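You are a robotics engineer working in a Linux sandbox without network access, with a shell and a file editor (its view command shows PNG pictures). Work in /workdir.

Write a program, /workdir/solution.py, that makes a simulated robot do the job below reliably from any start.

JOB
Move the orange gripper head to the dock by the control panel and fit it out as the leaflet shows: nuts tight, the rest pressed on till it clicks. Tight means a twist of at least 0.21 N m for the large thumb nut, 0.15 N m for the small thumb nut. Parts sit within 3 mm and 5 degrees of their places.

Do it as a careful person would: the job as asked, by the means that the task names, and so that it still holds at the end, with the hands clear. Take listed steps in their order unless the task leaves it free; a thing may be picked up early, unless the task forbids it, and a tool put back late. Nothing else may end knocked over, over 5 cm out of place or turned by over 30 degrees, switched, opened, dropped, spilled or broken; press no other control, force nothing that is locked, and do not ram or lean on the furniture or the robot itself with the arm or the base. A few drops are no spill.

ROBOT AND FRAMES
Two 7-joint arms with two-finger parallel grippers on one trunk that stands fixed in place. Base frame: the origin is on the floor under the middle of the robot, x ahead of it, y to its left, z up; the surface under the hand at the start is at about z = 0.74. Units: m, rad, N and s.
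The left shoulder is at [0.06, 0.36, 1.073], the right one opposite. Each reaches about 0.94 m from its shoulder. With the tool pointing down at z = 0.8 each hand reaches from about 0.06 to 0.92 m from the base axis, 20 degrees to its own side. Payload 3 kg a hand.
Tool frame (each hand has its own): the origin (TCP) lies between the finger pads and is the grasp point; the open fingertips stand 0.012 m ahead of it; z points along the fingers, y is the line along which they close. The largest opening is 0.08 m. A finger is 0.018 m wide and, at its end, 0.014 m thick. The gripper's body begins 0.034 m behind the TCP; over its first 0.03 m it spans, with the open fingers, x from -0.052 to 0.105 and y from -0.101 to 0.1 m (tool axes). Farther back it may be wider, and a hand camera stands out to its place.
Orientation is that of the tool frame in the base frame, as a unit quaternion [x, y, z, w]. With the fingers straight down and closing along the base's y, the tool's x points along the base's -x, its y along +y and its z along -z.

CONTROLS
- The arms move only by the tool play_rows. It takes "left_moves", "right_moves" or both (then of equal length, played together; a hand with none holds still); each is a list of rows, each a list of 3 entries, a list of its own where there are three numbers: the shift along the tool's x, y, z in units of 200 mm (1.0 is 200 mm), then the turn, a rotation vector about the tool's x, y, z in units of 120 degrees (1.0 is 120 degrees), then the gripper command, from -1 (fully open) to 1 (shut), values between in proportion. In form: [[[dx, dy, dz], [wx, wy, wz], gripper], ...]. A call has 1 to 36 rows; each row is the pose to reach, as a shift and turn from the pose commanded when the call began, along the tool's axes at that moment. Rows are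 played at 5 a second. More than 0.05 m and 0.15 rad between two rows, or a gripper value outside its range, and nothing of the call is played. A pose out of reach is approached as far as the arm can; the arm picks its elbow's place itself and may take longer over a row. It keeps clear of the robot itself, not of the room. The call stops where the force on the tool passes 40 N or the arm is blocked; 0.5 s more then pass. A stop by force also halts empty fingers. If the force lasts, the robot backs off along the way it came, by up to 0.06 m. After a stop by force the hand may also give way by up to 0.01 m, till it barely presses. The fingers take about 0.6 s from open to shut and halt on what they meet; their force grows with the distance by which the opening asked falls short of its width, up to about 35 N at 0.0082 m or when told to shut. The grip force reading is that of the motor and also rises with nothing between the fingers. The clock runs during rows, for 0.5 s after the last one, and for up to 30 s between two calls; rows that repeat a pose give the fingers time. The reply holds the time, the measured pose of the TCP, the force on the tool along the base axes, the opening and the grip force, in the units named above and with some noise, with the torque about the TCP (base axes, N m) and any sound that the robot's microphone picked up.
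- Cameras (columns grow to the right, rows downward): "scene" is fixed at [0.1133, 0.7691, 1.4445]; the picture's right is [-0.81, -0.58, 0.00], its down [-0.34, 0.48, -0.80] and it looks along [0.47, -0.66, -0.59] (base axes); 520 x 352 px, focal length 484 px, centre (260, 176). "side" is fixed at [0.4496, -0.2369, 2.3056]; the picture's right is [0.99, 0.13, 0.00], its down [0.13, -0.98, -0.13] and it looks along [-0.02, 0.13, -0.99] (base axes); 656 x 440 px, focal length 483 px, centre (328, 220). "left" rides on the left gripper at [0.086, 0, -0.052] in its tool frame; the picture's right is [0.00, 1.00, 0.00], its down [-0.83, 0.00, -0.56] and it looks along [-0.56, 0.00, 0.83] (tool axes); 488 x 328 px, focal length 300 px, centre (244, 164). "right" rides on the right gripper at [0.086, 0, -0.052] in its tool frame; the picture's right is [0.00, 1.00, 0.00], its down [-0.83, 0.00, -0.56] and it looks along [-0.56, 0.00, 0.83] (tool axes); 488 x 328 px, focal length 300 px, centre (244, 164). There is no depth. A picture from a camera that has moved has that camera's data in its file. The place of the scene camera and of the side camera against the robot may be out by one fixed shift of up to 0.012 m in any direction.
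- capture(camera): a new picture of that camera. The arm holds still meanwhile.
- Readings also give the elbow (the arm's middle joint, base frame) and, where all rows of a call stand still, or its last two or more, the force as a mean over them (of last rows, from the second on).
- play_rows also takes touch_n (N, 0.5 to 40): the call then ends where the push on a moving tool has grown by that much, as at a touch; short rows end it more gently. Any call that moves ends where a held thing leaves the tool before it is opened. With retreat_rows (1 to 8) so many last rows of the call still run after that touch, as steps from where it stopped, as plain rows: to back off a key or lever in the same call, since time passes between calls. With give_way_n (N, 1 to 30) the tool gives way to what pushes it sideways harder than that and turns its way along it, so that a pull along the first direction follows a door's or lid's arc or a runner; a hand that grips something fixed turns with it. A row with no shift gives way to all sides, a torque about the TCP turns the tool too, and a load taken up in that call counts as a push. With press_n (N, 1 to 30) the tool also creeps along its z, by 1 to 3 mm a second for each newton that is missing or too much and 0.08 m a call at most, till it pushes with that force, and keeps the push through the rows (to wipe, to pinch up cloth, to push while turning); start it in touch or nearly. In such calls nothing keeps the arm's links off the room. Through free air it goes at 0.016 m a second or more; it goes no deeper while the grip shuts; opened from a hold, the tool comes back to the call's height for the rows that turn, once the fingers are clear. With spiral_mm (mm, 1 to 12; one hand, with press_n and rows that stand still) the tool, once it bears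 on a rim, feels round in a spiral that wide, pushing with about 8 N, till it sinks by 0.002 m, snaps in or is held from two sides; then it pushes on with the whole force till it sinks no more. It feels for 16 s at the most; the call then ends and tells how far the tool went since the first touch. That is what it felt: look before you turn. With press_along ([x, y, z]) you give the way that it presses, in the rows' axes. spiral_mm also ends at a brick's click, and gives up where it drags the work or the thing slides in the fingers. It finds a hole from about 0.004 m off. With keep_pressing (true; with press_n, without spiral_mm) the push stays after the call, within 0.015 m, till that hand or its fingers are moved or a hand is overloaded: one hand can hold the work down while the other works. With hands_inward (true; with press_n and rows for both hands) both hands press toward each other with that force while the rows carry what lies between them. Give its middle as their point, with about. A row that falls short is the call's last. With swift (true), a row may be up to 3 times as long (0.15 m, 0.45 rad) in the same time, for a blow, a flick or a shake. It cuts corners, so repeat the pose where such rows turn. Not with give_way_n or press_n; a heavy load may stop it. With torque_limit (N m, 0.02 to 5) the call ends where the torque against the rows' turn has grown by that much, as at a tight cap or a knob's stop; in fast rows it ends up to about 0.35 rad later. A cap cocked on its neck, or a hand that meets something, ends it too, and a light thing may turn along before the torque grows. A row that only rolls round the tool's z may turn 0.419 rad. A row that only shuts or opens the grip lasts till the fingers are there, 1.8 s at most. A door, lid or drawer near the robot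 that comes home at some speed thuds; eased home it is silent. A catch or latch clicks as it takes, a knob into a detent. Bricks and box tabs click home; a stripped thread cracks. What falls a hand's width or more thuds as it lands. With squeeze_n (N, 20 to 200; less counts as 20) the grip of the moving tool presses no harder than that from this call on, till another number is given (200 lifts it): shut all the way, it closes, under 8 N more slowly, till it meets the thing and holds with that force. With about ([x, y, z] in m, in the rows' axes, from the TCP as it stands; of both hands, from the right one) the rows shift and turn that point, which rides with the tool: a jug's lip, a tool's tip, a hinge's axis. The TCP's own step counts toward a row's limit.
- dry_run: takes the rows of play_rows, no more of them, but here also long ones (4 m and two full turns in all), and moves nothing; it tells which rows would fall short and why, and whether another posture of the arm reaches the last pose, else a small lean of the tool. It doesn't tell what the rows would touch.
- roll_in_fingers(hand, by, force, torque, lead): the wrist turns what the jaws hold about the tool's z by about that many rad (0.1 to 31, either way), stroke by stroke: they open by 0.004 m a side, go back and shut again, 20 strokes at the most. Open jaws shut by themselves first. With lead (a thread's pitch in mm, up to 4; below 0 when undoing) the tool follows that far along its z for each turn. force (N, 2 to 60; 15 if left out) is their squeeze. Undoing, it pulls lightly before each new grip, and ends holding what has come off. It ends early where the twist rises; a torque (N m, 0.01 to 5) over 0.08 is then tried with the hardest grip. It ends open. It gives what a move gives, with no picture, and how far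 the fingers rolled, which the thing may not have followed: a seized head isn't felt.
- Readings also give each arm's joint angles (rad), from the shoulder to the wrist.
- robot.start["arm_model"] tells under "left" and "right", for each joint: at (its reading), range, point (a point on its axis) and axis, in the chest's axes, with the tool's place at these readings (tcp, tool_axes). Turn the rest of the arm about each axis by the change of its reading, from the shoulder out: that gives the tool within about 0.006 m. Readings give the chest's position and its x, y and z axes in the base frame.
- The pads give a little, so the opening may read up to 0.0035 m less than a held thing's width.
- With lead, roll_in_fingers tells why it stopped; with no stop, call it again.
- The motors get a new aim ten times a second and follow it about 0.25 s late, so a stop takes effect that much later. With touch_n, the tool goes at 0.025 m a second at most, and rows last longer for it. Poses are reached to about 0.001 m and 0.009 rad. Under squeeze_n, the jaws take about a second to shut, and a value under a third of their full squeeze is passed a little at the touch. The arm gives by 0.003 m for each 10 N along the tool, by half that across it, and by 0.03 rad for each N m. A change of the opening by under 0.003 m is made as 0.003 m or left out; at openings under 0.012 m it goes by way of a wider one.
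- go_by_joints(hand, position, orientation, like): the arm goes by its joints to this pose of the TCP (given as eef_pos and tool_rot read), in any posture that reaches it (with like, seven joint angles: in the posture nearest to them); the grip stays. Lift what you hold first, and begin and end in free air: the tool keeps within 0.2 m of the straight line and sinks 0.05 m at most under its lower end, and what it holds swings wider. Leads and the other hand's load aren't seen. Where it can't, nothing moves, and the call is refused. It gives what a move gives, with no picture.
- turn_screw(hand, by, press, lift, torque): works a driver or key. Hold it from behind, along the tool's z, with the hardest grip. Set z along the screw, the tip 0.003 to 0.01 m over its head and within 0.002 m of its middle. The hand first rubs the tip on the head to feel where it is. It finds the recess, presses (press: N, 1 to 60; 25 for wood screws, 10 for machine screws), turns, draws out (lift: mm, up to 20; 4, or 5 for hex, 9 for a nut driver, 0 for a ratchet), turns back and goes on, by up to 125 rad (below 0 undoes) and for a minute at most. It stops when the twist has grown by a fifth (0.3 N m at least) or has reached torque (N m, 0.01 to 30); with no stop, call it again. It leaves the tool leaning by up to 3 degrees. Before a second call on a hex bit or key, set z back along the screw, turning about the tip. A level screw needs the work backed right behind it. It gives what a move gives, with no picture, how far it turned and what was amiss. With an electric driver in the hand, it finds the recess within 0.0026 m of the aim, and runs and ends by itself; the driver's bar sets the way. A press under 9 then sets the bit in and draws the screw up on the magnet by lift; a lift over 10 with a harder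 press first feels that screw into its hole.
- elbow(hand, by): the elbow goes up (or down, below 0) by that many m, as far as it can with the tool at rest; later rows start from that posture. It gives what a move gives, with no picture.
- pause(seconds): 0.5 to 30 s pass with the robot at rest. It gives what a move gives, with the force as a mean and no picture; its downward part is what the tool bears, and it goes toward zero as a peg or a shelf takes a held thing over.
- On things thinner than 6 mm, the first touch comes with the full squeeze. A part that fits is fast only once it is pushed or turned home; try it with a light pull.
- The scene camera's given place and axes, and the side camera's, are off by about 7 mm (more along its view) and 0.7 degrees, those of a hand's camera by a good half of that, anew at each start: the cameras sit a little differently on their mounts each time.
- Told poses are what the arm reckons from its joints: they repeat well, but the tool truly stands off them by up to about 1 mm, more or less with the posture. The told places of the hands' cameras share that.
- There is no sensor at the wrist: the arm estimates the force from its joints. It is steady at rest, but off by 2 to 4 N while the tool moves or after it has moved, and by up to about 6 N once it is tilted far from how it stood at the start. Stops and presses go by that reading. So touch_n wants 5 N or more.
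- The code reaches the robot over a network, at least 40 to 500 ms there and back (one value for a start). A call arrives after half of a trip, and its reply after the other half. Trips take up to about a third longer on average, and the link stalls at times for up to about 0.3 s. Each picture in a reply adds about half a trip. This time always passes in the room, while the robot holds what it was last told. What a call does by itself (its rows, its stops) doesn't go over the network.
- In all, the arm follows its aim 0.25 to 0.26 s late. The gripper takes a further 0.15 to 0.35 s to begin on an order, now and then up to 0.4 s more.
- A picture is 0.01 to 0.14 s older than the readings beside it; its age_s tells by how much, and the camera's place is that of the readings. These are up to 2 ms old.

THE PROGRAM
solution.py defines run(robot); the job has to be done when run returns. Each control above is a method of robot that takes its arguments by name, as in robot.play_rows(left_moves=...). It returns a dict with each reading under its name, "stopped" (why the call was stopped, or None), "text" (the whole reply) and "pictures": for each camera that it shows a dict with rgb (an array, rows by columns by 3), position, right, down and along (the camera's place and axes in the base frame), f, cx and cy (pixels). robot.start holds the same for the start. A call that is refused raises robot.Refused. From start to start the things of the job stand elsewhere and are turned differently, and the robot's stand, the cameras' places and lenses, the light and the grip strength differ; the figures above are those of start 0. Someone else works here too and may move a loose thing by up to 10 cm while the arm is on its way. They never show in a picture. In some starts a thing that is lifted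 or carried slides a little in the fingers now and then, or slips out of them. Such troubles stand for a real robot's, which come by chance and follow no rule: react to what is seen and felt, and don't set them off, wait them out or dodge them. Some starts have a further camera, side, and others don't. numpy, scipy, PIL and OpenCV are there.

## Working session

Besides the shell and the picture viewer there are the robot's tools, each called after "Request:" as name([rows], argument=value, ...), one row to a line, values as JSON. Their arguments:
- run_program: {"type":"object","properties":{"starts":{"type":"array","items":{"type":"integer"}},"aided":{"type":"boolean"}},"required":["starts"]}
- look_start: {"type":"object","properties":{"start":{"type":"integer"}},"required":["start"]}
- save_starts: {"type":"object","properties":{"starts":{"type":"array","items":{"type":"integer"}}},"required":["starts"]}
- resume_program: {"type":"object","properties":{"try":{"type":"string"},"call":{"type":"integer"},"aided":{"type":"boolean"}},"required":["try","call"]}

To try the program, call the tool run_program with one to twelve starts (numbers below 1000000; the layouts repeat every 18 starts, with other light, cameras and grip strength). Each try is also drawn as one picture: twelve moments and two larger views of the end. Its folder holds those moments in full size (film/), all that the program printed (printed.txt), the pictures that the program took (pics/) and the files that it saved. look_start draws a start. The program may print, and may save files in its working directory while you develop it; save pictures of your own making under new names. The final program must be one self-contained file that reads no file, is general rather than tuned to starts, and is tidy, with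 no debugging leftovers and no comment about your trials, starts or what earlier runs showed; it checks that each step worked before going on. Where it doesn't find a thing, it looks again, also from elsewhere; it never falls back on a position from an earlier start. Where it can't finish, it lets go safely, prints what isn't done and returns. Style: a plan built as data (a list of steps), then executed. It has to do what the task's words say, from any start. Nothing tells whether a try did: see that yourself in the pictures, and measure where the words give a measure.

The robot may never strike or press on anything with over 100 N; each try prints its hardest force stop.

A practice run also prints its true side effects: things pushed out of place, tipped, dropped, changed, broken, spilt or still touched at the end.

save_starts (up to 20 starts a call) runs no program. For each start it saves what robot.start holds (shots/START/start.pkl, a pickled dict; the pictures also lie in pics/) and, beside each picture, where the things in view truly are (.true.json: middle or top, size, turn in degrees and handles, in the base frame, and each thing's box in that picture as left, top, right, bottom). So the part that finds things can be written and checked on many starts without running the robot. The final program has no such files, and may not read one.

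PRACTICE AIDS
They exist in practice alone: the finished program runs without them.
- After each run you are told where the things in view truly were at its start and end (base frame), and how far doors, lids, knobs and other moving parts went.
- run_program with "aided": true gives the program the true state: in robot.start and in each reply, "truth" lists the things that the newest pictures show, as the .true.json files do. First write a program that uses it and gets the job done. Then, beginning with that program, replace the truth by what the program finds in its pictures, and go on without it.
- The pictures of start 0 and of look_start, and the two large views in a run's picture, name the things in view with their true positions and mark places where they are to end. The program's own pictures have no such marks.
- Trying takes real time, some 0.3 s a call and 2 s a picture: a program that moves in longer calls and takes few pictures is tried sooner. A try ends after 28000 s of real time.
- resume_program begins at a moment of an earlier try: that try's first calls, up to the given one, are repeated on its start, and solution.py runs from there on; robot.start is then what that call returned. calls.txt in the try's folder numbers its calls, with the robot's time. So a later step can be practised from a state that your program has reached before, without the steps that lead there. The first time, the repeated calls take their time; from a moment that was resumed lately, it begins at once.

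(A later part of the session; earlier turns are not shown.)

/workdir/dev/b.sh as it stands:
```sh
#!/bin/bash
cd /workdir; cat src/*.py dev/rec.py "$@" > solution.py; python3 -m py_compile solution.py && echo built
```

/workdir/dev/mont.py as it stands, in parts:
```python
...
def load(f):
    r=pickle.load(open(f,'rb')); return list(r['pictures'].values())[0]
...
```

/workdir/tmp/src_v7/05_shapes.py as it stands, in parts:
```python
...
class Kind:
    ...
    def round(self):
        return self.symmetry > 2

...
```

Request:
run_program(starts=[500,501,502,503,504,505,506,507,508,509,510,511])

```text
start 500: the program ran to its end; ended at 1472 s after 712 calls; force stops 0; side effects: none; picture: runs/028_start500/film.png
truly, at the start (base frame, m): orange gripper head middle [0.505, 0.419, 0.795], turned 104.0 degrees; gripper finger middle [0.612, -0.147, 0.754], turned -21.0 degrees; gripper finger middle [0.538, -0.449, 0.754], turned 125.0 degrees; large thumb nut middle [0.399, -0.079, 0.75], turned 70.0 degrees; large thumb nut middle [0.502, -0.274, 0.75], turned -155.0 degrees; small thumb nut middle [0.582, -0.072, 0.749], turned -66.0 degrees; small thumb nut middle [0.494, -0.218, 0.749], turned 101.0 degrees; yellow part pusher middle [0.584, 0.175, 0.76], turned 144.0 degrees; black finger tip middle [0.709, -0.122, 0.757], turned -77.0 degrees; black finger tip middle [0.716, -0.183, 0.757], turned 16.0 degrees; black finger tip middle [0.605, -0.298, 0.757], turned 72.0 degrees; black finger tip middle [0.772, -0.435, 0.757], turned 63.0 degrees; blue air coupling middle [0.466, -0.101, 0.757], turned 63.0 degrees; blue air coupling middle [0.546, -0.2, 0.757], turned -27.0 degrees; leaflet middle [0.831, 0.347, 0.873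], turned -87.0 degrees; notebook middle [0.9, -0.3, 0.746], turned -82.0 degrees
truly, at the end (base frame, m): orange gripper head middle [0.581, 0.04, 0.803], turned 90.0 degrees; gripper finger middle [0.581, 0.084, 0.835], turned 90.0 degrees; gripper finger middle [0.581, -0.005, 0.835], turned -90.0 degrees; large thumb nut middle [0.512, 0.04, 0.778], turned 104.0 degrees; large thumb nut middle [0.648, 0.04, 0.778], turned -65.0 degrees; small thumb nut middle [0.581, -0.018, 0.844], turned -86.0 degrees; small thumb nut middle [0.581, 0.098, 0.844], turned 96.0 degrees; yellow part pusher middle [0.581, 0.04, 0.835], turned 144.0 degrees; black finger tip middle [0.551, 0.012, 0.852], turned -2.0 degrees; black finger tip middle [0.551, 0.067, 0.852], turned 45.0 degrees; black finger tip middle [0.611, 0.067, 0.852], turned 71.0 degrees; black finger tip middle [0.611, 0.012, 0.852], turned 101.0 degrees; blue air coupling middle [0.581, 0.133, 0.807], turned 93.0 degrees; blue air coupling middle [0.581, -0.053, 0.807], turned 3.0 degrees; leaflet middle [0.831, 0.347, 0.873], turned -87.0 degrees

start 501: the program ran to its end; ended at 1624 s after 711 calls; force stops 0; side effects: none; picture: runs/028_start501/film.png
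truly, at the start (base frame, m): orange gripper head middle [0.511, 0.315, 0.795], turned -6.0 degrees; gripper finger middle [0.588, -0.392, 0.754], turned 124.0 degrees; gripper finger middle [0.707, -0.081, 0.754], turned 177.0 degrees; large thumb nut middle [0.433, -0.029, 0.75], turned -130.0 degrees; large thumb nut middle [0.607, -0.28, 0.75], turned 160.0 degrees; small thumb nut middle [0.633, -0.137, 0.749], turned -161.0 degrees; small thumb nut middle [0.421, -0.138, 0.749], turned -15.0 degrees; yellow part pusher middle [0.476, 0.073, 0.76], turned -113.0 degrees; black finger tip middle [0.679, -0.332, 0.757], turned -114.0 degrees; black finger tip middle [0.408, -0.338, 0.757], turned 148.0 degrees; black finger tip middle [0.484, -0.103, 0.757], turned -138.0 degrees; black finger tip middle [0.676, -0.283, 0.757], turned -85.0 degrees; blue air coupling middle [0.39, -0.246, 0.757], turned 176.0 degrees; blue air coupling middle [0.523, -0.171, 0.757], turned 114.0 degrees
truly, at the end (base frame, m): orange gripper head middle [0.581, 0.04, 0.803], turned -90.0 degrees; gripper finger middle [0.581, 0.083, 0.835], turned 91.0 degrees; gripper finger middle [0.581, -0.005, 0.835], turned -89.0 degrees; large thumb nut middle [0.648, 0.04, 0.778], turned 156.0 degrees; large thumb nut middle [0.512, 0.04, 0.778], turned 85.0 degrees; small thumb nut middle [0.581, -0.018, 0.844], turned 167.0 degrees; small thumb nut middle [0.581, 0.098, 0.844], turned -35.0 degrees; yellow part pusher middle [0.581, 0.04, 0.835], turned 171.0 degrees; black finger tip middle [0.551, 0.066, 0.852], turned -22.0 degrees; black finger tip middle [0.611, 0.013, 0.852], turned -121.0 degrees; black finger tip middle [0.611, 0.067, 0.852], turned 147.0 degrees; black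 finger tip middle [0.551, 0.012, 0.852], turned -146.0 degrees; blue air coupling middle [0.58, 0.133, 0.807], turned -168.0 degrees; blue air coupling middle [0.581, -0.053, 0.807], turned 137.0 degrees

start 502: the program ran to its end; ended at 1557 s after 768 calls; force stops 0; side effects: none; picture: runs/028_start502/film.png
truly, at the start (base frame, m): orange gripper head middle [0.757, 0.476, 0.794], turned -85.0 degrees; gripper finger middle [0.716, -0.011, 0.754], turned -140.0 degrees; gripper finger middle [0.721, -0.197, 0.754], turned 86.0 degrees; large thumb nut middle [0.54, -0.075, 0.75], turned -118.0 degrees; large thumb nut middle [0.61, -0.188, 0.75], turned -9.0 degrees; small thumb nut middle [0.52, 0.065, 0.749], turned -68.0 degrees; small thumb nut middle [0.663, -0.118, 0.749], turned -10.0 degrees; yellow part pusher middle [0.798, 0.101, 0.76], turned 57.0 degrees; black finger tip middle [0.59, -0.263, 0.757], turned 154.0 degrees; black finger tip middle [0.532, -0.198, 0.757], turned -176.0 degrees; black finger tip middle [0.536, -0.291, 0.757], turned -167.0 degrees; black finger tip middle [0.623, -0.071, 0.757], turned 146.0 degrees; blue air coupling middle [0.591, -0.016, 0.757], turned 30.0 degrees; blue air coupling middle [0.517, -0.158, 0.757], turned 140.0 degrees
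truly, at the end (base frame, m): orange gripper head middle [0.68, 0.139, 0.803], turned -90.0 degrees; gripper finger middle [0.68, 0.095, 0.835], turned -90.0 degrees; gripper finger middle [0.68, 0.183, 0.835], turned 90.0 degrees; large thumb nut middle [0.612, 0.14, 0.778], turned -58.0 degrees; large thumb nut middle [0.748, 0.14, 0.778], turned -131.0 degrees; small thumb nut middle [0.68, 0.081, 0.844], turned -99.0 degrees; small thumb nut middle [0.68, 0.197, 0.844], turned 3.0 degrees; yellow part pusher middle [0.68, 0.139, 0.835], turned 117.0 degrees; black finger tip middle [0.65, 0.112, 0.852], turned 143.0 degrees; black finger tip middle [0.65, 0.166, 0.852], turned -84.0 degrees; black finger tip middle [0.71, 0.166, 0.852], turned 165.0 degrees; black finger tip middle [0.71, 0.112, 0.852], turned -139.0 degrees; blue air coupling middle [0.68, 0.046, 0.807], turned -165.0 degrees; blue air coupling middle [0.68, 0.232, 0.807], turned 138.0 degrees

start 503: the program ran to its end; ended at 1490 s after 736 calls; force stops 0; side effects: none; picture: runs/028_start503/film.png
truly, at the start (base frame, m): orange gripper head middle [0.635, 0.159, 0.792], turned -43.0 degrees; gripper finger middle [0.698, -0.464, 0.754], turned 4.0 degrees; gripper finger middle [0.528, -0.205, 0.754], turned 74.0 degrees; large thumb nut middle [0.408, -0.244, 0.75], turned -7.0 degrees; large thumb nut middle [0.401, -0.4, 0.75], turned 116.0 degrees; small thumb nut middle [0.649, -0.315, 0.749], turned -75.0 degrees; small thumb nut middle [0.579, -0.361, 0.749], turned 18.0 degrees; yellow part pusher middle [0.422, -0.137, 0.76], turned -13.0 degrees; black finger tip middle [0.567, -0.27, 0.757], turned 111.0 degrees; black finger tip middle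 [0.535, -0.427, 0.757], turned -13.0 degrees; black finger tip middle [0.588, -0.516, 0.757], turned 29.0 degrees; black finger tip middle [0.452, -0.382, 0.757], turned -80.0 degrees; blue air coupling middle [0.683, -0.181, 0.757], turned -49.0 degrees; blue air coupling middle [0.628, -0.503, 0.757], turned -157.0 degrees; notebook middle [0.9, -0.4, 0.746], turned -82.0 degrees
truly, at the end (base frame, m): orange gripper head middle [0.58, -0.06, 0.803], turned -90.0 degrees; gripper finger middle [0.58, -0.017, 0.835], turned 90.0 degrees; gripper finger middle [0.58, -0.104, 0.835], turned -90.0 degrees; large thumb nut middle [0.512, -0.06, 0.778], turned -97.0 degrees; large thumb nut middle [0.648, -0.06, 0.778], turned -132.0 degrees; small thumb nut middle [0.58, -0.002, 0.844], turned -61.0 degrees; small thumb nut middle [0.58, -0.118, 0.844], turned 20.0 degrees; yellow part pusher middle [0.58, -0.06, 0.835], turned 2.0 degrees; black finger tip middle [0.55, -0.034, 0.852], turned -173.0 degrees; black finger tip middle [0.551, -0.087, 0.852], turned 2.0 degrees; black finger tip middle [0.61, -0.033, 0.852], turned 44.0 degrees; black finger tip middle [0.611, -0.087, 0.852], turned 10.0 degrees; blue air coupling middle [0.579, 0.033, 0.807], turned 16.0 degrees; blue air coupling middle [0.581, -0.153, 0.807], turned -101.0 degrees

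start 504: the program ran to its end; ended at 1653 s after 772 calls; force stops 3, the hardest at 40 N; side effects: none; picture: runs/028_start504/film.png
truly, at the start (base frame, m): orange gripper head middle [0.412, 0.198, 0.795], turned 31.0 degrees; gripper finger middle [0.629, -0.243, 0.754], turned 71.0 degrees; gripper finger middle [0.563, -0.459, 0.754], turned 64.0 degrees; large thumb nut middle [0.33, -0.229, 0.75], turned 118.0 degrees; large thumb nut middle [0.381, -0.331, 0.75], turned 168.0 degrees; small thumb nut middle [0.528, -0.267, 0.749], turned 7.0 degrees; small thumb nut middle [0.463, -0.372, 0.749], turned 95.0 degrees; yellow part pusher middle [0.375, -0.004, 0.76], turned 165.0 degrees; black finger tip middle [0.463, -0.507, 0.757], turned -161.0 degrees; black finger tip middle [0.443, -0.265, 0.757], turned 82.0 degrees; black finger tip middle [0.404, -0.122, 0.757], turned 124.0 degrees; black finger tip middle [0.56, -0.558, 0.757], turned -89.0 degrees; blue air coupling middle [0.636, -0.438, 0.757], turned 41.0 degrees; blue air coupling middle [0.793, -0.269, 0.757], turned 155.0 degrees
truly, at the end (base frame, m): orange gripper head middle [0.529, -0.06, 0.803], turned 89.0 degrees; gripper finger middle [0.529, -0.104, 0.835], turned -91.0 degrees; gripper finger middle [0.53, -0.016, 0.835], turned 90.0 degrees; large thumb nut middle [0.462, -0.06, 0.778], turned -166.0 degrees; large thumb nut middle [0.598, -0.06, 0.778], turned -83.0 degrees; small thumb nut middle [0.53, -0.002, 0.844], turned -5.0 degrees; small thumb nut middle [0.529, -0.118, 0.844], turned 110.0 degrees; yellow part pusher middle [0.529, -0.06, 0.835], turned 166.0 degrees; black finger tip middle [0.499, -0.087, 0.852], turned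 -147.0 degrees; black finger tip middle [0.56, -0.033, 0.852], turned 65.0 degrees; black finger tip middle [0.559, -0.088, 0.852], turned -117.0 degrees; black finger tip middle [0.5, -0.033, 0.852], turned 15.0 degrees; blue air coupling middle [0.529, -0.153, 0.807], turned 101.0 degrees; blue air coupling middle [0.531, 0.033, 0.807], turned 164.0 degrees

start 505: the program ran to its end; ended at 1609 s after 717 calls; force stops 1, the hardest at 40 N; side effects: none; picture: runs/028_start505/film.png
truly, at the start (base frame, m): orange gripper head middle [0.483, 0.422, 0.794], turned -20.0 degrees; gripper finger middle [0.633, -0.101, 0.754], turned -163.0 degrees; gripper finger middle [0.673, -0.272, 0.754], turned 154.0 degrees; large thumb nut middle [0.442, -0.075, 0.75], turned -129.0 degrees; large thumb nut middle [0.356, -0.049, 0.75], turned -171.0 degrees; small thumb nut middle [0.46, -0.156, 0.749], turned -73.0 degrees; small thumb nut middle [0.597, -0.221, 0.749], turned -78.0 degrees; yellow part pusher middle [0.438, 0.215, 0.76], turned 32.0 degrees; black finger tip middle [0.424, -0.505, 0.757], turned -40.0 degrees; black finger tip middle [0.653, -0.186, 0.757], turned -12.0 degrees; black finger tip middle [0.621, -0.377, 0.757], turned 136.0 degrees; black finger tip middle [0.555, -0.395, 0.757], turned 28.0 degrees; blue air coupling middle [0.49, -0.196, 0.757], turned -96.0 degrees; blue air coupling middle [0.502, -0.329, 0.757], turned -177.0 degrees; leaflet middle [0.826, 0.391, 0.873], turned -100.0 degrees
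truly, at the end (base frame, m): orange gripper head middle [0.53, 0.04, 0.803], turned -90.0 degrees; gripper finger middle [0.53, 0.084, 0.835], turned 90.0 degrees; gripper finger middle [0.531, -0.003, 0.835], turned -89.0 degrees; large thumb nut middle [0.598, 0.04, 0.778], turned -40.0 degrees; large thumb nut middle [0.462, 0.04, 0.778], turned -96.0 degrees; small thumb nut middle [0.53, 0.098, 0.844], turned -161.0 degrees; small thumb nut middle [0.531, -0.018, 0.844], turned -91.0 degrees; yellow part pusher middle [0.53, 0.04, 0.835], turned 3.0 degrees; black finger tip middle [0.501, 0.066, 0.852], turned 65.0 degrees; black finger tip middle [0.561, 0.067, 0.852], turned -30.0 degrees; black finger tip middle [0.56, 0.014, 0.852], turned -133.0 degrees; black finger tip middle [0.5, 0.013, 0.852], turned 30.0 degrees; blue air coupling middle [0.53, 0.133, 0.807], turned -97.0 degrees; blue air coupling middle [0.531, -0.053, 0.807], turned -133.0 degrees

start 506: the program ran to its end; ended at 1561 s after 782 calls; force stops 0; side effects: none; picture: runs/028_start506/film.png
truly, at the start (base frame, m): orange gripper head middle [0.515, 0.368, 0.793], turned 29.0 degrees; gripper finger middle [0.757, -0.305, 0.754], turned -2.0 degrees; gripper finger middle [0.61, -0.344, 0.754], turned 143.0 degrees; large thumb nut middle [0.436, -0.068, 0.75], turned -62.0 degrees; large thumb nut middle [0.591, -0.228, 0.75], turned -109.0 degrees; small thumb nut middle [0.737, 0.014, 0.749], turned 36.0 degrees; small thumb nut middle [0.583, -0.031, 0.749], turned -42.0 degrees; yellow part pusher middle [0.463, 0.188, 0.76], turned 72.0 degrees; black finger tip middle [0.764, -0.07, 0.757], turned -33.0 degrees; black finger tip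 middle [0.628, -0.075, 0.757], turned 129.0 degrees; black finger tip middle [0.806, -0.176, 0.757], turned 21.0 degrees; black finger tip middle [0.665, -0.083, 0.757], turned -177.0 degrees; blue air coupling middle [0.521, -0.304, 0.757], turned 105.0 degrees; blue air coupling middle [0.621, -0.132, 0.757], turned 72.0 degrees; leaflet middle [0.926, 0.435, 0.873], turned -103.0 degrees
truly, at the end (base frame, m): orange gripper head middle [0.631, 0.14, 0.803], turned 90.0 degrees; gripper finger middle [0.631, 0.184, 0.835], turned 90.0 degrees; gripper finger middle [0.63, 0.096, 0.835], turned -90.0 degrees; large thumb nut middle [0.562, 0.14, 0.778], turned -3.0 degrees; large thumb nut middle [0.698, 0.14, 0.778], turned 141.0 degrees; small thumb nut middle [0.631, 0.082, 0.844], turned -73.0 degrees; small thumb nut middle [0.631, 0.198, 0.844], turned 35.0 degrees; yellow part pusher middle [0.631, 0.14, 0.835], turned 56.0 degrees; black finger tip middle [0.601, 0.167, 0.852], turned -107.0 degrees; black finger tip middle [0.661, 0.113, 0.852], turned 158.0 degrees; black finger tip middle [0.661, 0.167, 0.852], turned 35.0 degrees; black finger tip middle [0.601, 0.113, 0.852], turned -148.0 degrees; blue air coupling middle [0.631, 0.047, 0.807], turned 136.0 degrees; blue air coupling middle [0.631, 0.233, 0.807], turned 74.0 degrees

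start 507: the program ran to its end; ended at 1567 s after 716 calls; force stops 0; side effects: none; picture: runs/028_start507/film.png
truly, at the start (base frame, m): orange gripper head middle [0.466, 0.522, 0.794], turned 63.0 degrees; gripper finger middle [0.594, -0.067, 0.754], turned -9.0 degrees; gripper finger middle [0.422, -0.07, 0.754], turned -73.0 degrees; large thumb nut middle [0.331, 0.004, 0.75], turned -1.0 degrees; large thumb nut middle [0.397, -0.163, 0.75], turned 119.0 degrees; small thumb nut middle [0.457, -0.005, 0.749], turned -100.0 degrees; small thumb nut middle [0.531, -0.137, 0.749], turned -160.0 degrees; yellow part pusher middle [0.412, 0.256, 0.76], turned 28.0 degrees; black finger tip middle [0.375, -0.265, 0.757], turned -125.0 degrees; black finger tip middle [0.327, -0.24, 0.757], turned 21.0 degrees; black finger tip middle [0.487, -0.328, 0.757], turned 104.0 degrees; black finger tip middle [0.537, -0.253, 0.757], turned -64.0 degrees; blue air coupling middle [0.621, -0.211, 0.757], turned 61.0 degrees; blue air coupling middle [0.628, 0.063, 0.757], turned 141.0 degrees; notebook middle [0.8, -0.2, 0.746], turned -82.0 degrees; leaflet middle [0.801, 0.457, 0.873], turned -91.0 degrees
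truly, at the end (base frame, m): orange gripper head middle [0.481, 0.139, 0.803], turned -90.0 degrees; gripper finger middle [0.481, 0.184, 0.835], turned 90.0 degrees; gripper finger middle [0.48, 0.095, 0.835], turned -90.0 degrees; large thumb nut middle [0.548, 0.14, 0.778], turned 50.0 degrees; large thumb nut middle [0.412, 0.14, 0.778], turned -166.0 degrees; small thumb nut middle [0.481, 0.081, 0.844], turned -147.0 degrees; small thumb nut middle [0.481, 0.197, 0.844], turned -172.0 degrees; yellow part pusher middle [0.481, 0.139, 0.835], turned -47.0 degrees; black finger tip middle [0.51, 0.112, 0.852], turned -95.0 degrees; black finger tip middle [0.451, 0.166, 0.852], turned 126.0 degrees; black finger tip middle [0.45, 0.112, 0.852], turned -122.0 degrees; black finger tip middle [0.511, 0.167, 0.852], turned -77.0 degrees; blue air coupling middle [0.481, 0.046, 0.807], turned 136.0 degrees; blue air coupling middle [0.481, 0.232, 0.807], turned 50.0 degrees

start 508: the program ran to its end; ended at 1688 s after 751 calls; force stops 0; side effects: none; picture: runs/028_start508/film.png
truly, at the start (base frame, m): orange gripper head middle [0.638, 0.252, 0.792], turned 7.0 degrees; gripper finger middle [0.588, -0.271, 0.754], turned 46.0 degrees; gripper finger middle [0.6, -0.424, 0.754], turned 132.0 degrees; large thumb nut middle [0.412, -0.156, 0.75], turned -63.0 degrees; large thumb nut middle [0.388, -0.22, 0.75], turned 33.0 degrees; small thumb nut middle [0.584, -0.083, 0.749], turned 134.0 degrees; small thumb nut middle [0.505, -0.159, 0.749], turned -90.0 degrees; yellow part pusher middle [0.701, 0.078, 0.76], turned -121.0 degrees; black finger tip middle [0.422, -0.362, 0.757], turned -106.0 degrees; black finger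 tip middle [0.663, -0.275, 0.757], turned 110.0 degrees; black finger tip middle [0.692, -0.376, 0.757], turned 27.0 degrees; black finger tip middle [0.42, 0.043, 0.757], turned 121.0 degrees; blue air coupling middle [0.465, -0.223, 0.757], turned -146.0 degrees; blue air coupling middle [0.68, -0.112, 0.757], turned -45.0 degrees; leaflet middle [0.882, 0.383, 0.873], turned -90.0 degrees; notebook middle [0.9, -0.3, 0.746], turned -82.0 degrees
truly, at the end (base frame, m): orange gripper head middle [0.581, 0.04, 0.803], turned -90.0 degrees; gripper finger middle [0.581, 0.084, 0.835], turned 90.0 degrees; gripper finger middle [0.581, -0.004, 0.835], turned -90.0 degrees; large thumb nut middle [0.512, 0.04, 0.778], turned 15.0 degrees; large thumb nut middle [0.648, 0.04, 0.778], turned -69.0 degrees; small thumb nut middle [0.581, 0.098, 0.844], turned 120.0 degrees; small thumb nut middle [0.581, -0.018, 0.844], turned -101.0 degrees; yellow part pusher middle [0.581, 0.04, 0.835], turned -33.0 degrees; black finger tip middle [0.611, 0.067, 0.852], turned -105.0 degrees; black finger tip middle [0.551, 0.014, 0.852], turned 95.0 degrees; black finger tip middle [0.551, 0.067, 0.852], turned 90.0 degrees; black finger tip middle [0.611, 0.013, 0.852], turned 124.0 degrees; blue air coupling middle [0.581, 0.133, 0.807], turned -134.0 degrees; blue air coupling middle [0.58, -0.053, 0.807], turned 29.0 degrees

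start 509: the program ran to its end; ended at 1633 s after 776 calls; force stops 0; side effects: none; picture: runs/028_start509/film.png
truly, at the start (base frame, m): orange gripper head middle [0.639, 0.281, 0.791], turned -110.0 degrees; gripper finger middle [0.648, -0.101, 0.754], turned -58.0 degrees; gripper finger middle [0.605, -0.245, 0.754], turned -100.0 degrees; large thumb nut middle [0.546, -0.051, 0.75], turned 89.0 degrees; large thumb nut middle [0.436, -0.142, 0.75], turned 159.0 degrees; small thumb nut middle [0.442, -0.01, 0.749], turned 12.0 degrees; small thumb nut middle [0.503, -0.098, 0.749], turned -32.0 degrees; yellow part pusher middle [0.413, 0.435, 0.76], turned 71.0 degrees; black finger tip middle [0.452, -0.212, 0.757], turned 171.0 degrees; black finger tip middle [0.543, -0.313, 0.757], turned 148.0 degrees; black finger tip middle [0.438, 0.048, 0.757], turned 72.0 degrees; black finger tip middle [0.448, -0.423, 0.757], turned 176.0 degrees; blue air coupling middle [0.653, -0.316, 0.757], turned -27.0 degrees; blue air coupling middle [0.524, -0.238, 0.757], turned -74.0 degrees; notebook middle [0.9, -0.25, 0.746], turned -82.0 degrees; leaflet middle [0.894, 0.448, 0.873], turned -82.0 degrees
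truly, at the end (base frame, m): orange gripper head middle [0.58, 0.09, 0.803], turned -90.0 degrees; gripper finger middle [0.579, 0.134, 0.835], turned 90.0 degrees; gripper finger middle [0.58, 0.046, 0.835], turned -90.0 degrees; large thumb nut middle [0.648, 0.09, 0.778], turned 153.0 degrees; large thumb nut middle [0.512, 0.09, 0.778], turned -125.0 degrees; small thumb nut middle [0.58, 0.032, 0.844], turned -3.0 degrees; small thumb nut middle [0.58, 0.148, 0.844], turned -14.0 degrees; yellow part pusher middle [0.58, 0.09, 0.835], turned 11.0 degrees; black finger tip middle [0.549, 0.117, 0.852], turned -126.0 degrees; black finger tip middle [0.61, 0.062, 0.852], turned -123.0 degrees; black finger tip middle [0.61, 0.117, 0.852], turned -47.0 degrees; black finger tip middle [0.55, 0.063, 0.852], turned 146.0 degrees; blue air coupling middle [0.58, 0.183, 0.807], turned -15.0 degrees; blue air coupling middle [0.58, -0.003, 0.807], turned -44.0 degrees

start 510: the program ran to its end; ended at 1650 s after 794 calls; force stops 0; side effects: none; picture: runs/028_start510/film.png
truly, at the start (base frame, m): orange gripper head middle [0.617, 0.302, 0.792], turned 96.0 degrees; gripper finger middle [0.544, -0.078, 0.754], turned 8.0 degrees; gripper finger middle [0.474, -0.393, 0.754], turned 133.0 degrees; large thumb nut middle [0.381, 0.089, 0.75], turned 71.0 degrees; large thumb nut middle [0.376, -0.069, 0.75], turned 21.0 degrees; small thumb nut middle [0.367, 0.023, 0.749], turned -93.0 degrees; small thumb nut middle [0.352, -0.124, 0.749], turned 104.0 degrees; yellow part pusher middle [0.475, 0.323, 0.76], turned 64.0 degrees; black finger tip middle [0.532, -0.288, 0.757], turned -54.0 degrees; black finger tip middle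 [0.501, -0.156, 0.757], turned -17.0 degrees; black finger tip middle [0.387, -0.312, 0.757], turned 58.0 degrees; black finger tip middle [0.603, -0.181, 0.757], turned 105.0 degrees; blue air coupling middle [0.406, -0.226, 0.757], turned 90.0 degrees; blue air coupling middle [0.598, -0.433, 0.757], turned -32.0 degrees; leaflet middle [0.842, 0.448, 0.873], turned -96.0 degrees; notebook middle [0.85, -0.25, 0.746], turned -82.0 degrees
truly, at the end (base frame, m): orange gripper head middle [0.529, 0.09, 0.803], turned 90.0 degrees; gripper finger middle [0.53, 0.134, 0.835], turned 90.0 degrees; gripper finger middle [0.529, 0.046, 0.835], turned -90.0 degrees; large thumb nut middle [0.598, 0.09, 0.778], turned -163.0 degrees; large thumb nut middle [0.462, 0.09, 0.778], turned 104.0 degrees; small thumb nut middle [0.529, 0.032, 0.844], turned -145.0 degrees; small thumb nut middle [0.529, 0.148, 0.844], turned 115.0 degrees; yellow part pusher middle [0.529, 0.09, 0.835], turned 18.0 degrees; black finger tip middle [0.499, 0.063, 0.852], turned -68.0 degrees; black finger tip middle [0.559, 0.063, 0.852], turned -17.0 degrees; black finger tip middle [0.5, 0.118, 0.852], turned 178.0 degrees; black finger tip middle [0.56, 0.118, 0.852], turned 91.0 degrees; blue air coupling middle [0.53, 0.183, 0.807], turned 105.0 degrees; blue air coupling middle [0.529, -0.003, 0.807], turned 27.0 degrees

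start 511: the program ran to its end; ended at 1599 s after 762 calls; force stops 0; side effects: none; picture: runs/028_start511/film.png
truly, at the start (base frame, m): orange gripper head middle [0.566, 0.352, 0.792], turned -136.0 degrees; gripper finger middle [0.791, -0.146, 0.754], turned 177.0 degrees; gripper finger middle [0.74, -0.243, 0.754], turned 4.0 degrees; large thumb nut middle [0.573, -0.066, 0.75], turned 135.0 degrees; large thumb nut middle [0.475, -0.11, 0.75], turned -97.0 degrees; small thumb nut middle [0.776, 0.005, 0.749], turned 47.0 degrees; small thumb nut middle [0.71, -0.047, 0.749], turned 109.0 degrees; yellow part pusher middle [0.643, 0.037, 0.76], turned 176.0 degrees; black finger tip middle [0.621, -0.077, 0.757], turned -53.0 degrees; black finger tip middle [0.729, -0.172, 0.757], turned 39.0 degrees; black finger tip middle [0.543, 0.078, 0.757], turned 20.0 degrees; black finger tip middle [0.828, 0.04, 0.757], turned 114.0 degrees; blue air coupling middle [0.856, -0.211, 0.757], turned 122.0 degrees; blue air coupling middle [0.727, -0.12, 0.757], turned -97.0 degrees
truly, at the end (base frame, m): orange gripper head middle [0.679, 0.14, 0.803], turned -90.0 degrees; gripper finger middle [0.679, 0.183, 0.835], turned 90.0 degrees; gripper finger middle [0.679, 0.096, 0.835], turned -90.0 degrees; large thumb nut middle [0.748, 0.14, 0.778], turned -28.0 degrees; large thumb nut middle [0.612, 0.14, 0.778], turned -37.0 degrees; small thumb nut middle [0.68, 0.082, 0.844], turned 123.0 degrees; small thumb nut middle [0.679, 0.198, 0.844], turned 139.0 degrees; yellow part pusher middle [0.679, 0.14, 0.835], turned 160.0 degrees; black finger tip middle [0.709, 0.166, 0.852], turned -99.0 degrees; black finger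 tip middle [0.709, 0.113, 0.852], turned 57.0 degrees; black finger tip middle [0.649, 0.166, 0.852], turned 5.0 degrees; black finger tip middle [0.649, 0.113, 0.852], turned -125.0 degrees; blue air coupling middle [0.679, 0.233, 0.807], turned -178.0 degrees; blue air coupling middle [0.68, 0.047, 0.807], turned -74.0 degrees
```

```bash
cd /workdir; ls runs/028_start504; for s in $(seq 500 511); do echo "== $s printed: $(cat runs/028_start$s/printed.txt | wc -c)"; done; head -c 1500 runs/028_start504/calls.txt; echo; cat runs/028_start50*/calls.txt runs/028_start51*/calls.txt | sed -E 's/^[ 0-9.:]*//; s/[0-9.]+/N/g' | cut -c1-150 | sort | uniq -c | sort -rn | head -40
```

```text
calls.txt
film
film.png
pics
printed.txt
solution.py
== 500 printed: 0
== 501 printed: 0
== 502 printed: 0
== 503 printed: 0
== 504 printed: 0
== 505 printed: 0
== 506 printed: 0
== 507 printed: 0
== 508 printed: 0
== 509 printed: 0
== 510 printed: 0
== 511 printed: 0
1 1.4 s play_rows
2 2.8 s play_rows
3 2.8 s capture
4 5.2 s play_rows
5 5.3 s capture
6 6.6 s play_rows
7 6.7 s capture
8 9.9 s play_rows
9 10.0 s capture
10 11.4 s play_rows
11 11.5 s capture
12 14.1 s play_rows
13 14.2 s capture
14 16.6 s play_rows
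15 16.8 s capture
16 18.4 s play_rows
17 18.4 s capture
18 22.5 s play_rows
19 22.6 s capture
20 24.3 s play_rows
21 24.4 s capture
22 26.6 s play_rows
23 26.7 s capture
24 28.6 s play_rows
25 28.6 s capture
26 33.9 s play_rows
27 35.4 s elbow
28 38.7 s play_rows
29 38.8 s capture
30 40.2 s play_rows
31 41.3 s elbow
32 41.4 s capture
33 44.4 s play_rows
34 44.5 s capture
35 45.8 s play_rows
36 45.9 s capture
37 48.3 s play_rows
38 48.4 s capture
39 50.9 s play_rows
40 51.8 s elbow
41 51.9 s capture
42 53.3 s play_rows
43 54.2 s elbow
44 54.3 s capture
45 56.5 s play_rows
46 56.6 s capture
47 58.3 s play_rows
48 58.4 s capture
49 60.5 s play_rows
50 60.6 s capture
51 62.3 s play_rows
52 62.4 s capture
53 96.8 s play_rows
54 97.9 s elbow
55 98.0 s capture
56 99.0 s play_rows
57 103.2 s play_rows
58 103.3 s capture
59 104.2 s play_rows
60 105.1 s play_rows
61 105.9 s play_rows
62 106.7 s play_rows
63 108.4 s play_rows
64 112.8 s play_rows
65 113.9 s elbow
66 114.0 s capture
67 115.0 s play_rows
68 115.8 s play_rows
69 116.6 s play_rows
70 117.4 s play_rows
71 118.5 s play_rows
72 136.8 s play_rows
73 138.9 s play_rows
74 140.7 s play_rows
75 140.7 s capture
76 144.3 s play_rows
77 149.5 s play_rows
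78 150.5 s elbow
79 150.6 s captur
   7511 s play_rows
   1117 s capture
    224 s roll_in_fingers
    144 s elbow
      1 s go_by_joints
```

View /workdir/runs/028_start504/film.png

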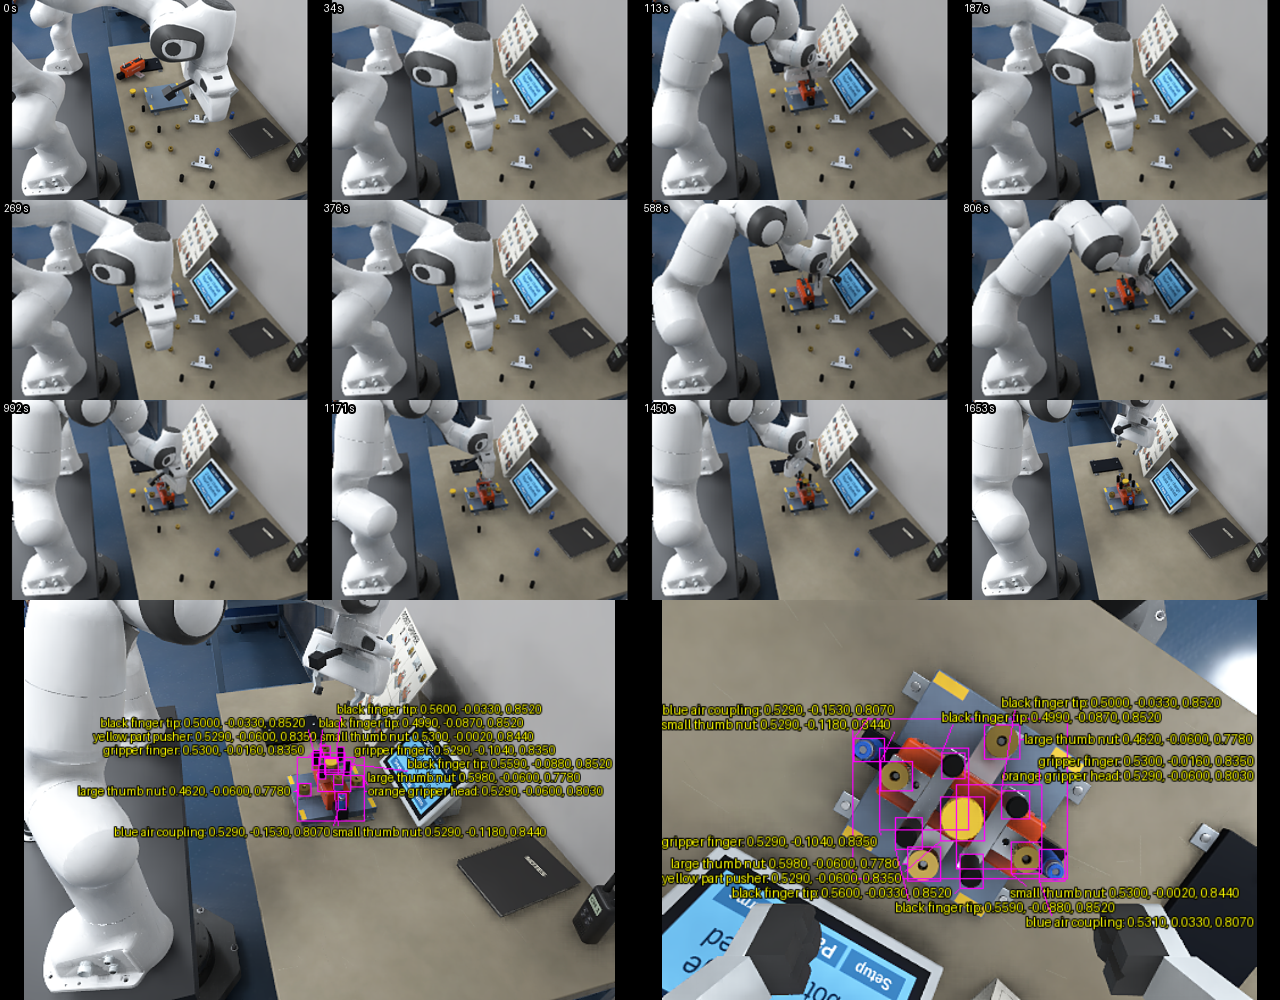

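```bash
cd /workdir; cp solution.py tmp/final_028.py; ls runs/028_start504/pics | head -8; for s in $(seq 500 511); do echo "$s captures $(grep -c capture runs/028_start$s/calls.txt) rolls $(grep -c roll_in runs/028_start$s/calls.txt)"; done; cat runs/028_start504/pics/$(ls runs/028_start504/pics | grep json | sed -n 30p); bash dev/b.sh
```

```text
000_left.json
000_left.png
000_right.json
000_right.png
000_scene.json
000_scene.png
000_side.json
000_side.png
500 captures 91 rolls 17
501 captures 82 rolls 22
502 captures 94 rolls 14
503 captures 85 rolls 23
504 captures 91 rolls 22
505 captures 82 rolls 21
506 captures 103 rolls 16
507 captures 82 rolls 20
508 captures 99 rolls 19
509 captures 105 rolls 18
510 captures 103 rolls 18
511 captures 100 rolls 14
{"position": [0.5317, -0.1466, 0.8907], "right": [-1.0, -0.0043, 0.0003], "down": [-0.0033, 0.8284, 0.5601], "along": [-0.0026, 0.5601, -0.8285], "f": 299.7, "cx": 244.0, "cy": 164.0, "age_s": 0.023}built
```

Request:
run_program(starts=[504,505])

```text
start 504: the program ran to its end; ended at 1557 s after 734 calls; force stops 1, the hardest at 40 N; side effects: none; picture: runs/029_start504/film.png
truly, at the start (base frame, m): orange gripper head middle [0.412, 0.198, 0.795], turned 31.0 degrees; gripper finger middle [0.629, -0.243, 0.754], turned 71.0 degrees; gripper finger middle [0.563, -0.459, 0.754], turned 64.0 degrees; large thumb nut middle [0.33, -0.229, 0.75], turned 118.0 degrees; large thumb nut middle [0.381, -0.331, 0.75], turned 168.0 degrees; small thumb nut middle [0.528, -0.267, 0.749], turned 7.0 degrees; small thumb nut middle [0.463, -0.372, 0.749], turned 95.0 degrees; yellow part pusher middle [0.375, -0.004, 0.76], turned 165.0 degrees; black finger tip middle [0.463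, -0.507, 0.757], turned -161.0 degrees; black finger tip middle [0.443, -0.265, 0.757], turned 82.0 degrees; black finger tip middle [0.404, -0.122, 0.757], turned 124.0 degrees; black finger tip middle [0.56, -0.558, 0.757], turned -89.0 degrees; blue air coupling middle [0.636, -0.438, 0.757], turned 41.0 degrees; blue air coupling middle [0.793, -0.269, 0.757], turned 155.0 degrees
truly, at the end (base frame, m): orange gripper head middle [0.53, -0.06, 0.803], turned 90.0 degrees; gripper finger middle [0.53, -0.105, 0.835], turned -90.0 degrees; gripper finger middle [0.53, -0.017, 0.835], turned 90.0 degrees; large thumb nut middle [0.462, -0.06, 0.778], turned -165.0 degrees; large thumb nut middle [0.598, -0.06, 0.778], turned -82.0 degrees; small thumb nut middle [0.53, -0.002, 0.844], turned 11.0 degrees; small thumb nut middle [0.53, -0.118, 0.844], turned 112.0 degrees; yellow part pusher middle [0.53, -0.06, 0.835], turned 165.0 degrees; black finger tip middle [0.56, -0.034, 0.852], turned -147.0 degrees; black finger tip middle [0.5, -0.088, 0.852], turned 66.0 degrees; black finger tip middle [0.5, -0.034, 0.852], turned -117.0 degrees; black finger tip middle [0.56, -0.088, 0.852], turned -15.0 degrees; blue air coupling middle [0.53, -0.153, 0.807], turned 102.0 degrees; blue air coupling middle [0.53, 0.033, 0.807], turned -107.0 degrees
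734 t=1557 end

start 505: the program ran to its end; ended at 1500 s after 688 calls; force stops 0; side effects: none; picture: runs/029_start505/film.png
truly, at the start (base frame, m): orange gripper head middle [0.483, 0.422, 0.794], turned -20.0 degrees; gripper finger middle [0.633, -0.101, 0.754], turned -163.0 degrees; gripper finger middle [0.673, -0.272, 0.754], turned 154.0 degrees; large thumb nut middle [0.442, -0.075, 0.75], turned -129.0 degrees; large thumb nut middle [0.356, -0.049, 0.75], turned -171.0 degrees; small thumb nut middle [0.46, -0.156, 0.749], turned -73.0 degrees; small thumb nut middle [0.597, -0.221, 0.749], turned -78.0 degrees; yellow part pusher middle [0.438, 0.215, 0.76], turned 32.0 degrees; black finger tip middle [0.424, -0.505, 0.757], turned -40.0 degrees; black finger tip middle [0.653, -0.186, 0.757], turned -12.0 degrees; black finger tip middle [0.621, -0.377, 0.757], turned 136.0 degrees; black finger tip middle [0.555, -0.395, 0.757], turned 28.0 degrees; blue air coupling middle [0.49, -0.196, 0.757], turned -96.0 degrees; blue air coupling middle [0.502, -0.329, 0.757], turned -177.0 degrees; leaflet middle [0.826, 0.391, 0.873], turned -100.0 degrees
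truly, at the end (base frame, m): orange gripper head middle [0.531, 0.04, 0.803], turned -90.0 degrees; gripper finger middle [0.531, 0.084, 0.835], turned 90.0 degrees; gripper finger middle [0.531, -0.005, 0.835], turned -90.0 degrees; large thumb nut middle [0.598, 0.04, 0.778], turned -39.0 degrees; large thumb nut middle [0.462, 0.04, 0.778], turned -96.0 degrees; small thumb nut middle [0.531, 0.098, 0.844], turned -102.0 degrees; small thumb nut middle [0.531, -0.018, 0.844], turned -75.0 degrees; yellow part pusher middle [0.531, 0.04, 0.835], turned 15.0 degrees; black finger tip middle [0.501, 0.013, 0.852], turned -72.0 degrees; black finger tip middle [0.501, 0.067, 0.852], turned 107.0 degrees; black finger tip middle [0.561, 0.012, 0.852], turned -134.0 degrees; black finger tip middle [0.561, 0.067, 0.852], turned 73.0 degrees; blue air coupling middle [0.531, 0.133, 0.807], turned -97.0 degrees; blue air coupling middle [0.531, -0.053, 0.807], turned -133.0 degrees
688 t=1500 end
```

```bash
cd /workdir; grep -n -i -E "40 N|force on the tool passed|overload|exceed" runs/029_start504/notes.txt | cut -c1-250; grep -E "^    " runs/029_start504/notes.txt | sed -E 's/^ +[0-9]+ //; s/[0-9.]+/N/g' | sort | uniq -c | sort -rn; cat dev/ctx.sh dev/calls.py
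```

```text
213:    721 play_rows: stopped in row 6 (left hand): the force on the tool passed its limit at 40 N (the readings are from after the  | 
     11 play_rows: stopped in row N (right hand): the force on the tool changed by as much as was asked; the commanded pose now l | 
      5 play_rows: stopped in row N (right hand): it sank and bears again, or is held from two sides; the commanded pose is now t | snap
      4 play_rows: stopped in row N (left hand): the force on the tool changed by as much as was asked; the commanded pose now li | 
      3 roll_in_fingers: the twist at the wrist rose to the torque asked for | 
      2 play_rows: stopped in row N (right hand): it sank and bears again, or is held from two sides; the commanded pose is now t | 
      2 play_rows: stopped in row N (left hand): it sank and bears again, or is held from two sides; the commanded pose is now th | snap
      1 play_rows: stopped in row N (left hand): the force on the tool passed its limit at N N (the readings are from after the  | 
      1 play_rows: stopped in row N (left hand): it sank and bears again, or is held from two sides; the commanded pose is now th | 
#!/bin/bash
# ctx.sh RUN START FROM TO
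awk -v a=$3 -v b=$4 '$1>=a && $1<=b' /workdir/runs/$(printf %03d $1)_start$2/notes.txt | sed 's/stopped in row/row/; s/the commanded pose.*|/|/; s/the force on the tool changed by as much as was asked/touch/' | cut -c1-${W:-230}
"""calls.py RUN START FROM TO"""
exec(open('/workdir/dev/off.py').read())
log=readlog(rundir(int(sys.argv[1]),int(sys.argv[2]))); calls=[x for x in log[1:] if x[0] not in('note','state')]
for i,(n,k,r) in enumerate(calls,1):
    if int(sys.argv[3])<=i<=int(sys.argv[4]) and n!='capture':
        a='left' if 'left_moves' in k or k.get('hand')=='left' else 'right'
        if a+'_eef_pos' not in r: print(i,n,r.get('text')); continue
        P=pose(r[a+'_eef_pos'],Rotation.from_quat(r[a+'_tool_rot']).as_rotvec())
        extra=[l for l in r['text'].split('\n') if not l.startswith(('t:','left','right','chest'))]
        print(i,n[:4],a[0],len(k.get(a+'_moves',[])),f"t={r['t']:.1f}",_short(P),'o',r[a+'_opening'],'F',r[a+'_contact_force'],'q',np.round(r[a+'_joint angles'],2),' '.join(extra)[:int(os.environ.get('W',130))])
```

```bash
cd /workdir; cat > tmp/tl.py <<'E'
import sys,glob,json,re,numpy as np
for d in sys.argv[1:]:
    calls=[l.split() for l in open(d+'/calls.txt')]
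    caps=[(int(c[0]),float(c[1])) for c in calls if c[3]=='capture']
    js=sorted(f for f in glob.glob(d+'/pics/*.json') if not f.split('/')[-1].startswith('000') and 'true' not in f)
    print(d,len(caps),len(js))
    for (n,t),f in zip(caps,js):
        j=json.load(open(f)); p=np.array(j['position']); a=np.array(j['along'])
        print(n,t,f.split('/')[-1],p.round(3),(p+a*(0.76-p[2])/a[2])[:2].round(3))
E
python3 tmp/tl.py runs/028_start504
```

```text
runs/028_start504 91 91
3 2.8 003_left.json [0.457 0.05  1.141] [0.575 0.049]
5 5.3 006_left.json [ 0.482 -0.014  1.06 ] [ 0.482 -0.014]
7 6.7 008_left.json [0.544 0.064 1.06 ] [0.543 0.064]
9 10.0 010_left.json [ 0.455 -0.1    1.046] [ 0.533 -0.059]
11 11.5 013_left.json [ 0.362 -0.147  1.04 ] [ 0.532 -0.06 ]
13 14.2 015_left.json [0.399 0.06  1.024] [ 0.533 -0.061]
15 16.8 018_left.json [0.598 0.12  1.041] [ 0.533 -0.057]
17 18.4 020_left.json [ 0.548 -0.018  1.058] [ 0.535 -0.06 ]
19 22.6 023_left.json [0.393 0.02  1.119] [0.429 0.019]
21 24.4 025_left.json [0.529 0.02  1.118] [0.698 0.019]
23 26.7 027_left.json [0.529 0.3   1.12 ] [0.702 0.301]
25 28.6 030_left.json [0.393 0.3   1.117] [0.429 0.301]
29 38.8 035_right.json [ 0.534 -0.06   1.059] [ 0.531 -0.061]
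32 41.4 039_right.json [0.471 0.031 1.06 ] [0.47  0.032]
34 44.5 041_right.json [ 0.549 -0.146  1.046] [ 0.533 -0.059]
36 45.9 044_right.json [ 0.569 -0.248  1.041] [ 0.533 -0.062]
38 48.4 046_right.json [ 0.379 -0.156  1.024] [ 0.531 -0.061]
41 51.9 050_right.json [0.377 0.053 1.04 ] [ 0.532 -0.06 ]
44 54.3 053_right.json [ 0.496 -0.035  1.056] [ 0.532 -0.059]
46 56.6 056_right.json [ 0.394 -0.259  1.119] [ 0.43  -0.258]
48 58.4 058_right.json [ 0.532 -0.259  1.118] [ 0.701 -0.26 ]
50 60.6 060_right.json [ 0.53  -0.529  1.119] [ 0.703 -0.529]
52 62.4 063_right.json [ 0.394 -0.529  1.117] [ 0.43  -0.531]
55 98.0 067_right.json [0.336 0.156 0.945] [0.441 0.22 ]
58 103.3 071_right.json [0.338 0.154 0.856] [0.394 0.188]
66 114.0 080_right.json [ 0.532 -0.147  0.891] [ 0.531 -0.058]
75 140.7 090_right.json [ 0.528 -0.146  0.96 ] [ 0.533 -0.011]
79 150.6 095_left.json [ 0.352 -0.145  0.901] [ 0.328 -0.238]
82 156.8 099_left.json [ 0.352 -0.147  0.812] [ 0.343 -0.18 ]
87 164.8 105_left.json [ 0.376 -0.06   0.861] [ 0.445 -0.06 ]
234 505.1 271_left.json [ 0.383 -0.03   0.899] [ 0.472 -0.064]
237 511.4 274_right.json [ 0.322 -0.393  0.902] [ 0.39  -0.327]
240 516.7 277_right.json [ 0.322 -0.392  0.811] [ 0.347 -0.367]
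245 527.7 283_right.json [ 0.684 -0.06   0.861] [ 0.616 -0.06 ]
370 821.5 416_right.json [ 0.679 -0.089  0.899] [ 0.59  -0.057]
372 825.1 418_right.json [ 0.527 -0.532  0.898] [ 0.569 -0.447]
375 830.6 421_right.json [ 0.53  -0.534  0.807] [ 0.544 -0.505]
383 843.0 429_right.json [ 0.529 -0.097  0.923] [0.532 0.014]
389 849.8 436_right.json [ 0.529 -0.095  0.952] [0.534 0.03 ]
391 853.0 438_right.json [ 0.597 -0.342  0.88 ] [ 0.634 -0.231]
394 858.3 441_right.json [ 0.604 -0.329  0.791] [ 0.614 -0.3  ]
402 869.0 449_right.json [ 0.462 -0.23   0.836] [ 0.386 -0.23 ]
412 889.0 459_left.json [ 0.453 -0.229  0.898] [ 0.36 -0.23]
415 894.5 463_left.json [ 0.454 -0.228  0.807] [ 0.422 -0.229]
419 902.0 467_left.json [ 0.531 -0.022  0.922] [ 0.53  -0.132]
425 925.6 473_left.json [ 0.531 -0.028  0.947] [ 0.528 -0.147]
430 934.4 478_right.json [ 0.402 -0.433  0.902] [ 0.471 -0.365]
433 939.6 481_right.json [ 0.404 -0.433  0.812] [ 0.429 -0.408]
440 949.6 489_right.json [ 0.529 -0.204  0.926] [ 0.53  -0.091]
517 1127.1 569_right.json [ 0.569 -0.194  0.966] [ 0.506 -0.069]
519 1129.5 571_right.json [ 0.485 -0.34   0.901] [ 0.534 -0.257]
522 1134.8 574_right.json [ 0.488 -0.342  0.812] [ 0.506 -0.311]
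529 1145.1 581_right.json [ 0.508 -0.085  0.926] [0.538 0.024]
603 1313.7 658_right.json [ 0.555 -0.083  0.966] [0.517 0.052]
606 1321.0 661_left.json [0.375 0.082 0.919] [ 0.375 -0.025]
609 1326.3 664_left.json [0.374 0.083 0.829] [0.374 0.036]
616 1335.8 671_left.json [0.53  0.026 0.925] [ 0.528 -0.086]
623 1351.6 678_left.json [0.528 0.026 0.949] [ 0.532 -0.101]
626 1358.4 681_right.json [ 0.4   -0.339  0.909] [ 0.451 -0.252]
629 1363.7 684_right.json [ 0.402 -0.339  0.819] [ 0.422 -0.304]
633 1370.9 688_right.json [ 0.5   -0.094  0.937] [ 0.586 -0.008]
641 1390.3 697_right.json [ 0.5   -0.091  0.96 ] [0.6   0.002]
643 1394.7 699_right.json [ 0.391 -0.55   0.912] [ 0.48  -0.498]
646 1400.8 702_right.json [ 0.391 -0.55   0.82 ] [ 0.426 -0.529]
653 1411.6 709_right.json [ 0.438 -0.147  0.935] [ 0.521 -0.065]
660 1428.9 716_right.json [ 0.439 -0.14   0.965] [ 0.54  -0.054]
662 1432.5 718_right.json [ 0.489 -0.602  0.909] [ 0.577 -0.55 ]
665 1437.7 721_right.json [ 0.487 -0.601  0.82 ] [ 0.522 -0.581]
673 1451.0 730_right.json [ 0.564 -0.095  0.937] [ 0.478 -0.008]
680 1462.6 737_right.json [ 0.56  -0.093  0.958] [0.467 0.002]
682 1467.6 739_right.json [ 0.323 -0.141  0.909] [ 0.421 -0.115]
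685 1473.0 742_right.json [ 0.322 -0.144  0.818] [ 0.361 -0.133]
691 1483.3 748_right.json [ 0.62  -0.15   0.936] [ 0.538 -0.064]
701 1497.3 758_right.json [ 0.62  -0.148  0.961] [ 0.525 -0.051]
703 1501.0 760_right.json [ 0.564 -0.48   0.912] [ 0.655 -0.428]
706 1506.2 763_right.json [ 0.564 -0.481  0.822] [ 0.6  -0.46]
710 1514.2 767_right.json [ 0.531 -0.239  0.891] [ 0.531 -0.15 ]
720 1528.6 778_right.json [ 0.528 -0.238  0.916] [ 0.531 -0.132]
722 1534.2 780_right.json [ 0.703 -0.42   1.073] [ 0.789 -0.274]
724 1537.7 782_right.json [ 0.666 -0.139  1.073] [ 0.789 -0.257]
726 1540.5 784_right.json [ 0.629 -0.288  1.116] [ 0.681 -0.282]
729 1558.7 787_right.json [ 0.759 -0.405  0.859] [ 0.806 -0.231]
733 1569.9 791_right.json [ 0.822 -0.365  0.778] [ 0.813 -0.332]
741 1584.3 799_right.json [ 0.437 -0.308  0.822] [ 0.408 -0.199]
748 1599.2 806_left.json [ 0.433 -0.126  0.911] [ 0.406 -0.225]
751 1604.6 809_left.json [ 0.432 -0.129  0.82 ] [ 0.422 -0.169]
758 1615.0 817_left.json [0.53  0.12  0.893] [0.53 0.03]
765 1637.3 824_left.json [0.534 0.119 0.913] [0.53  0.014]
768 1645.1 827_right.json [ 0.512 -0.24   1.073] [ 0.53  -0.072]
770 1649.6 829_right.json [3.600e-01 1.000e-03 1.073e+00] [ 0.519 -0.056]
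772 1652.4 831_right.json [ 0.485 -0.092  1.115] [ 0.53  -0.061]
```

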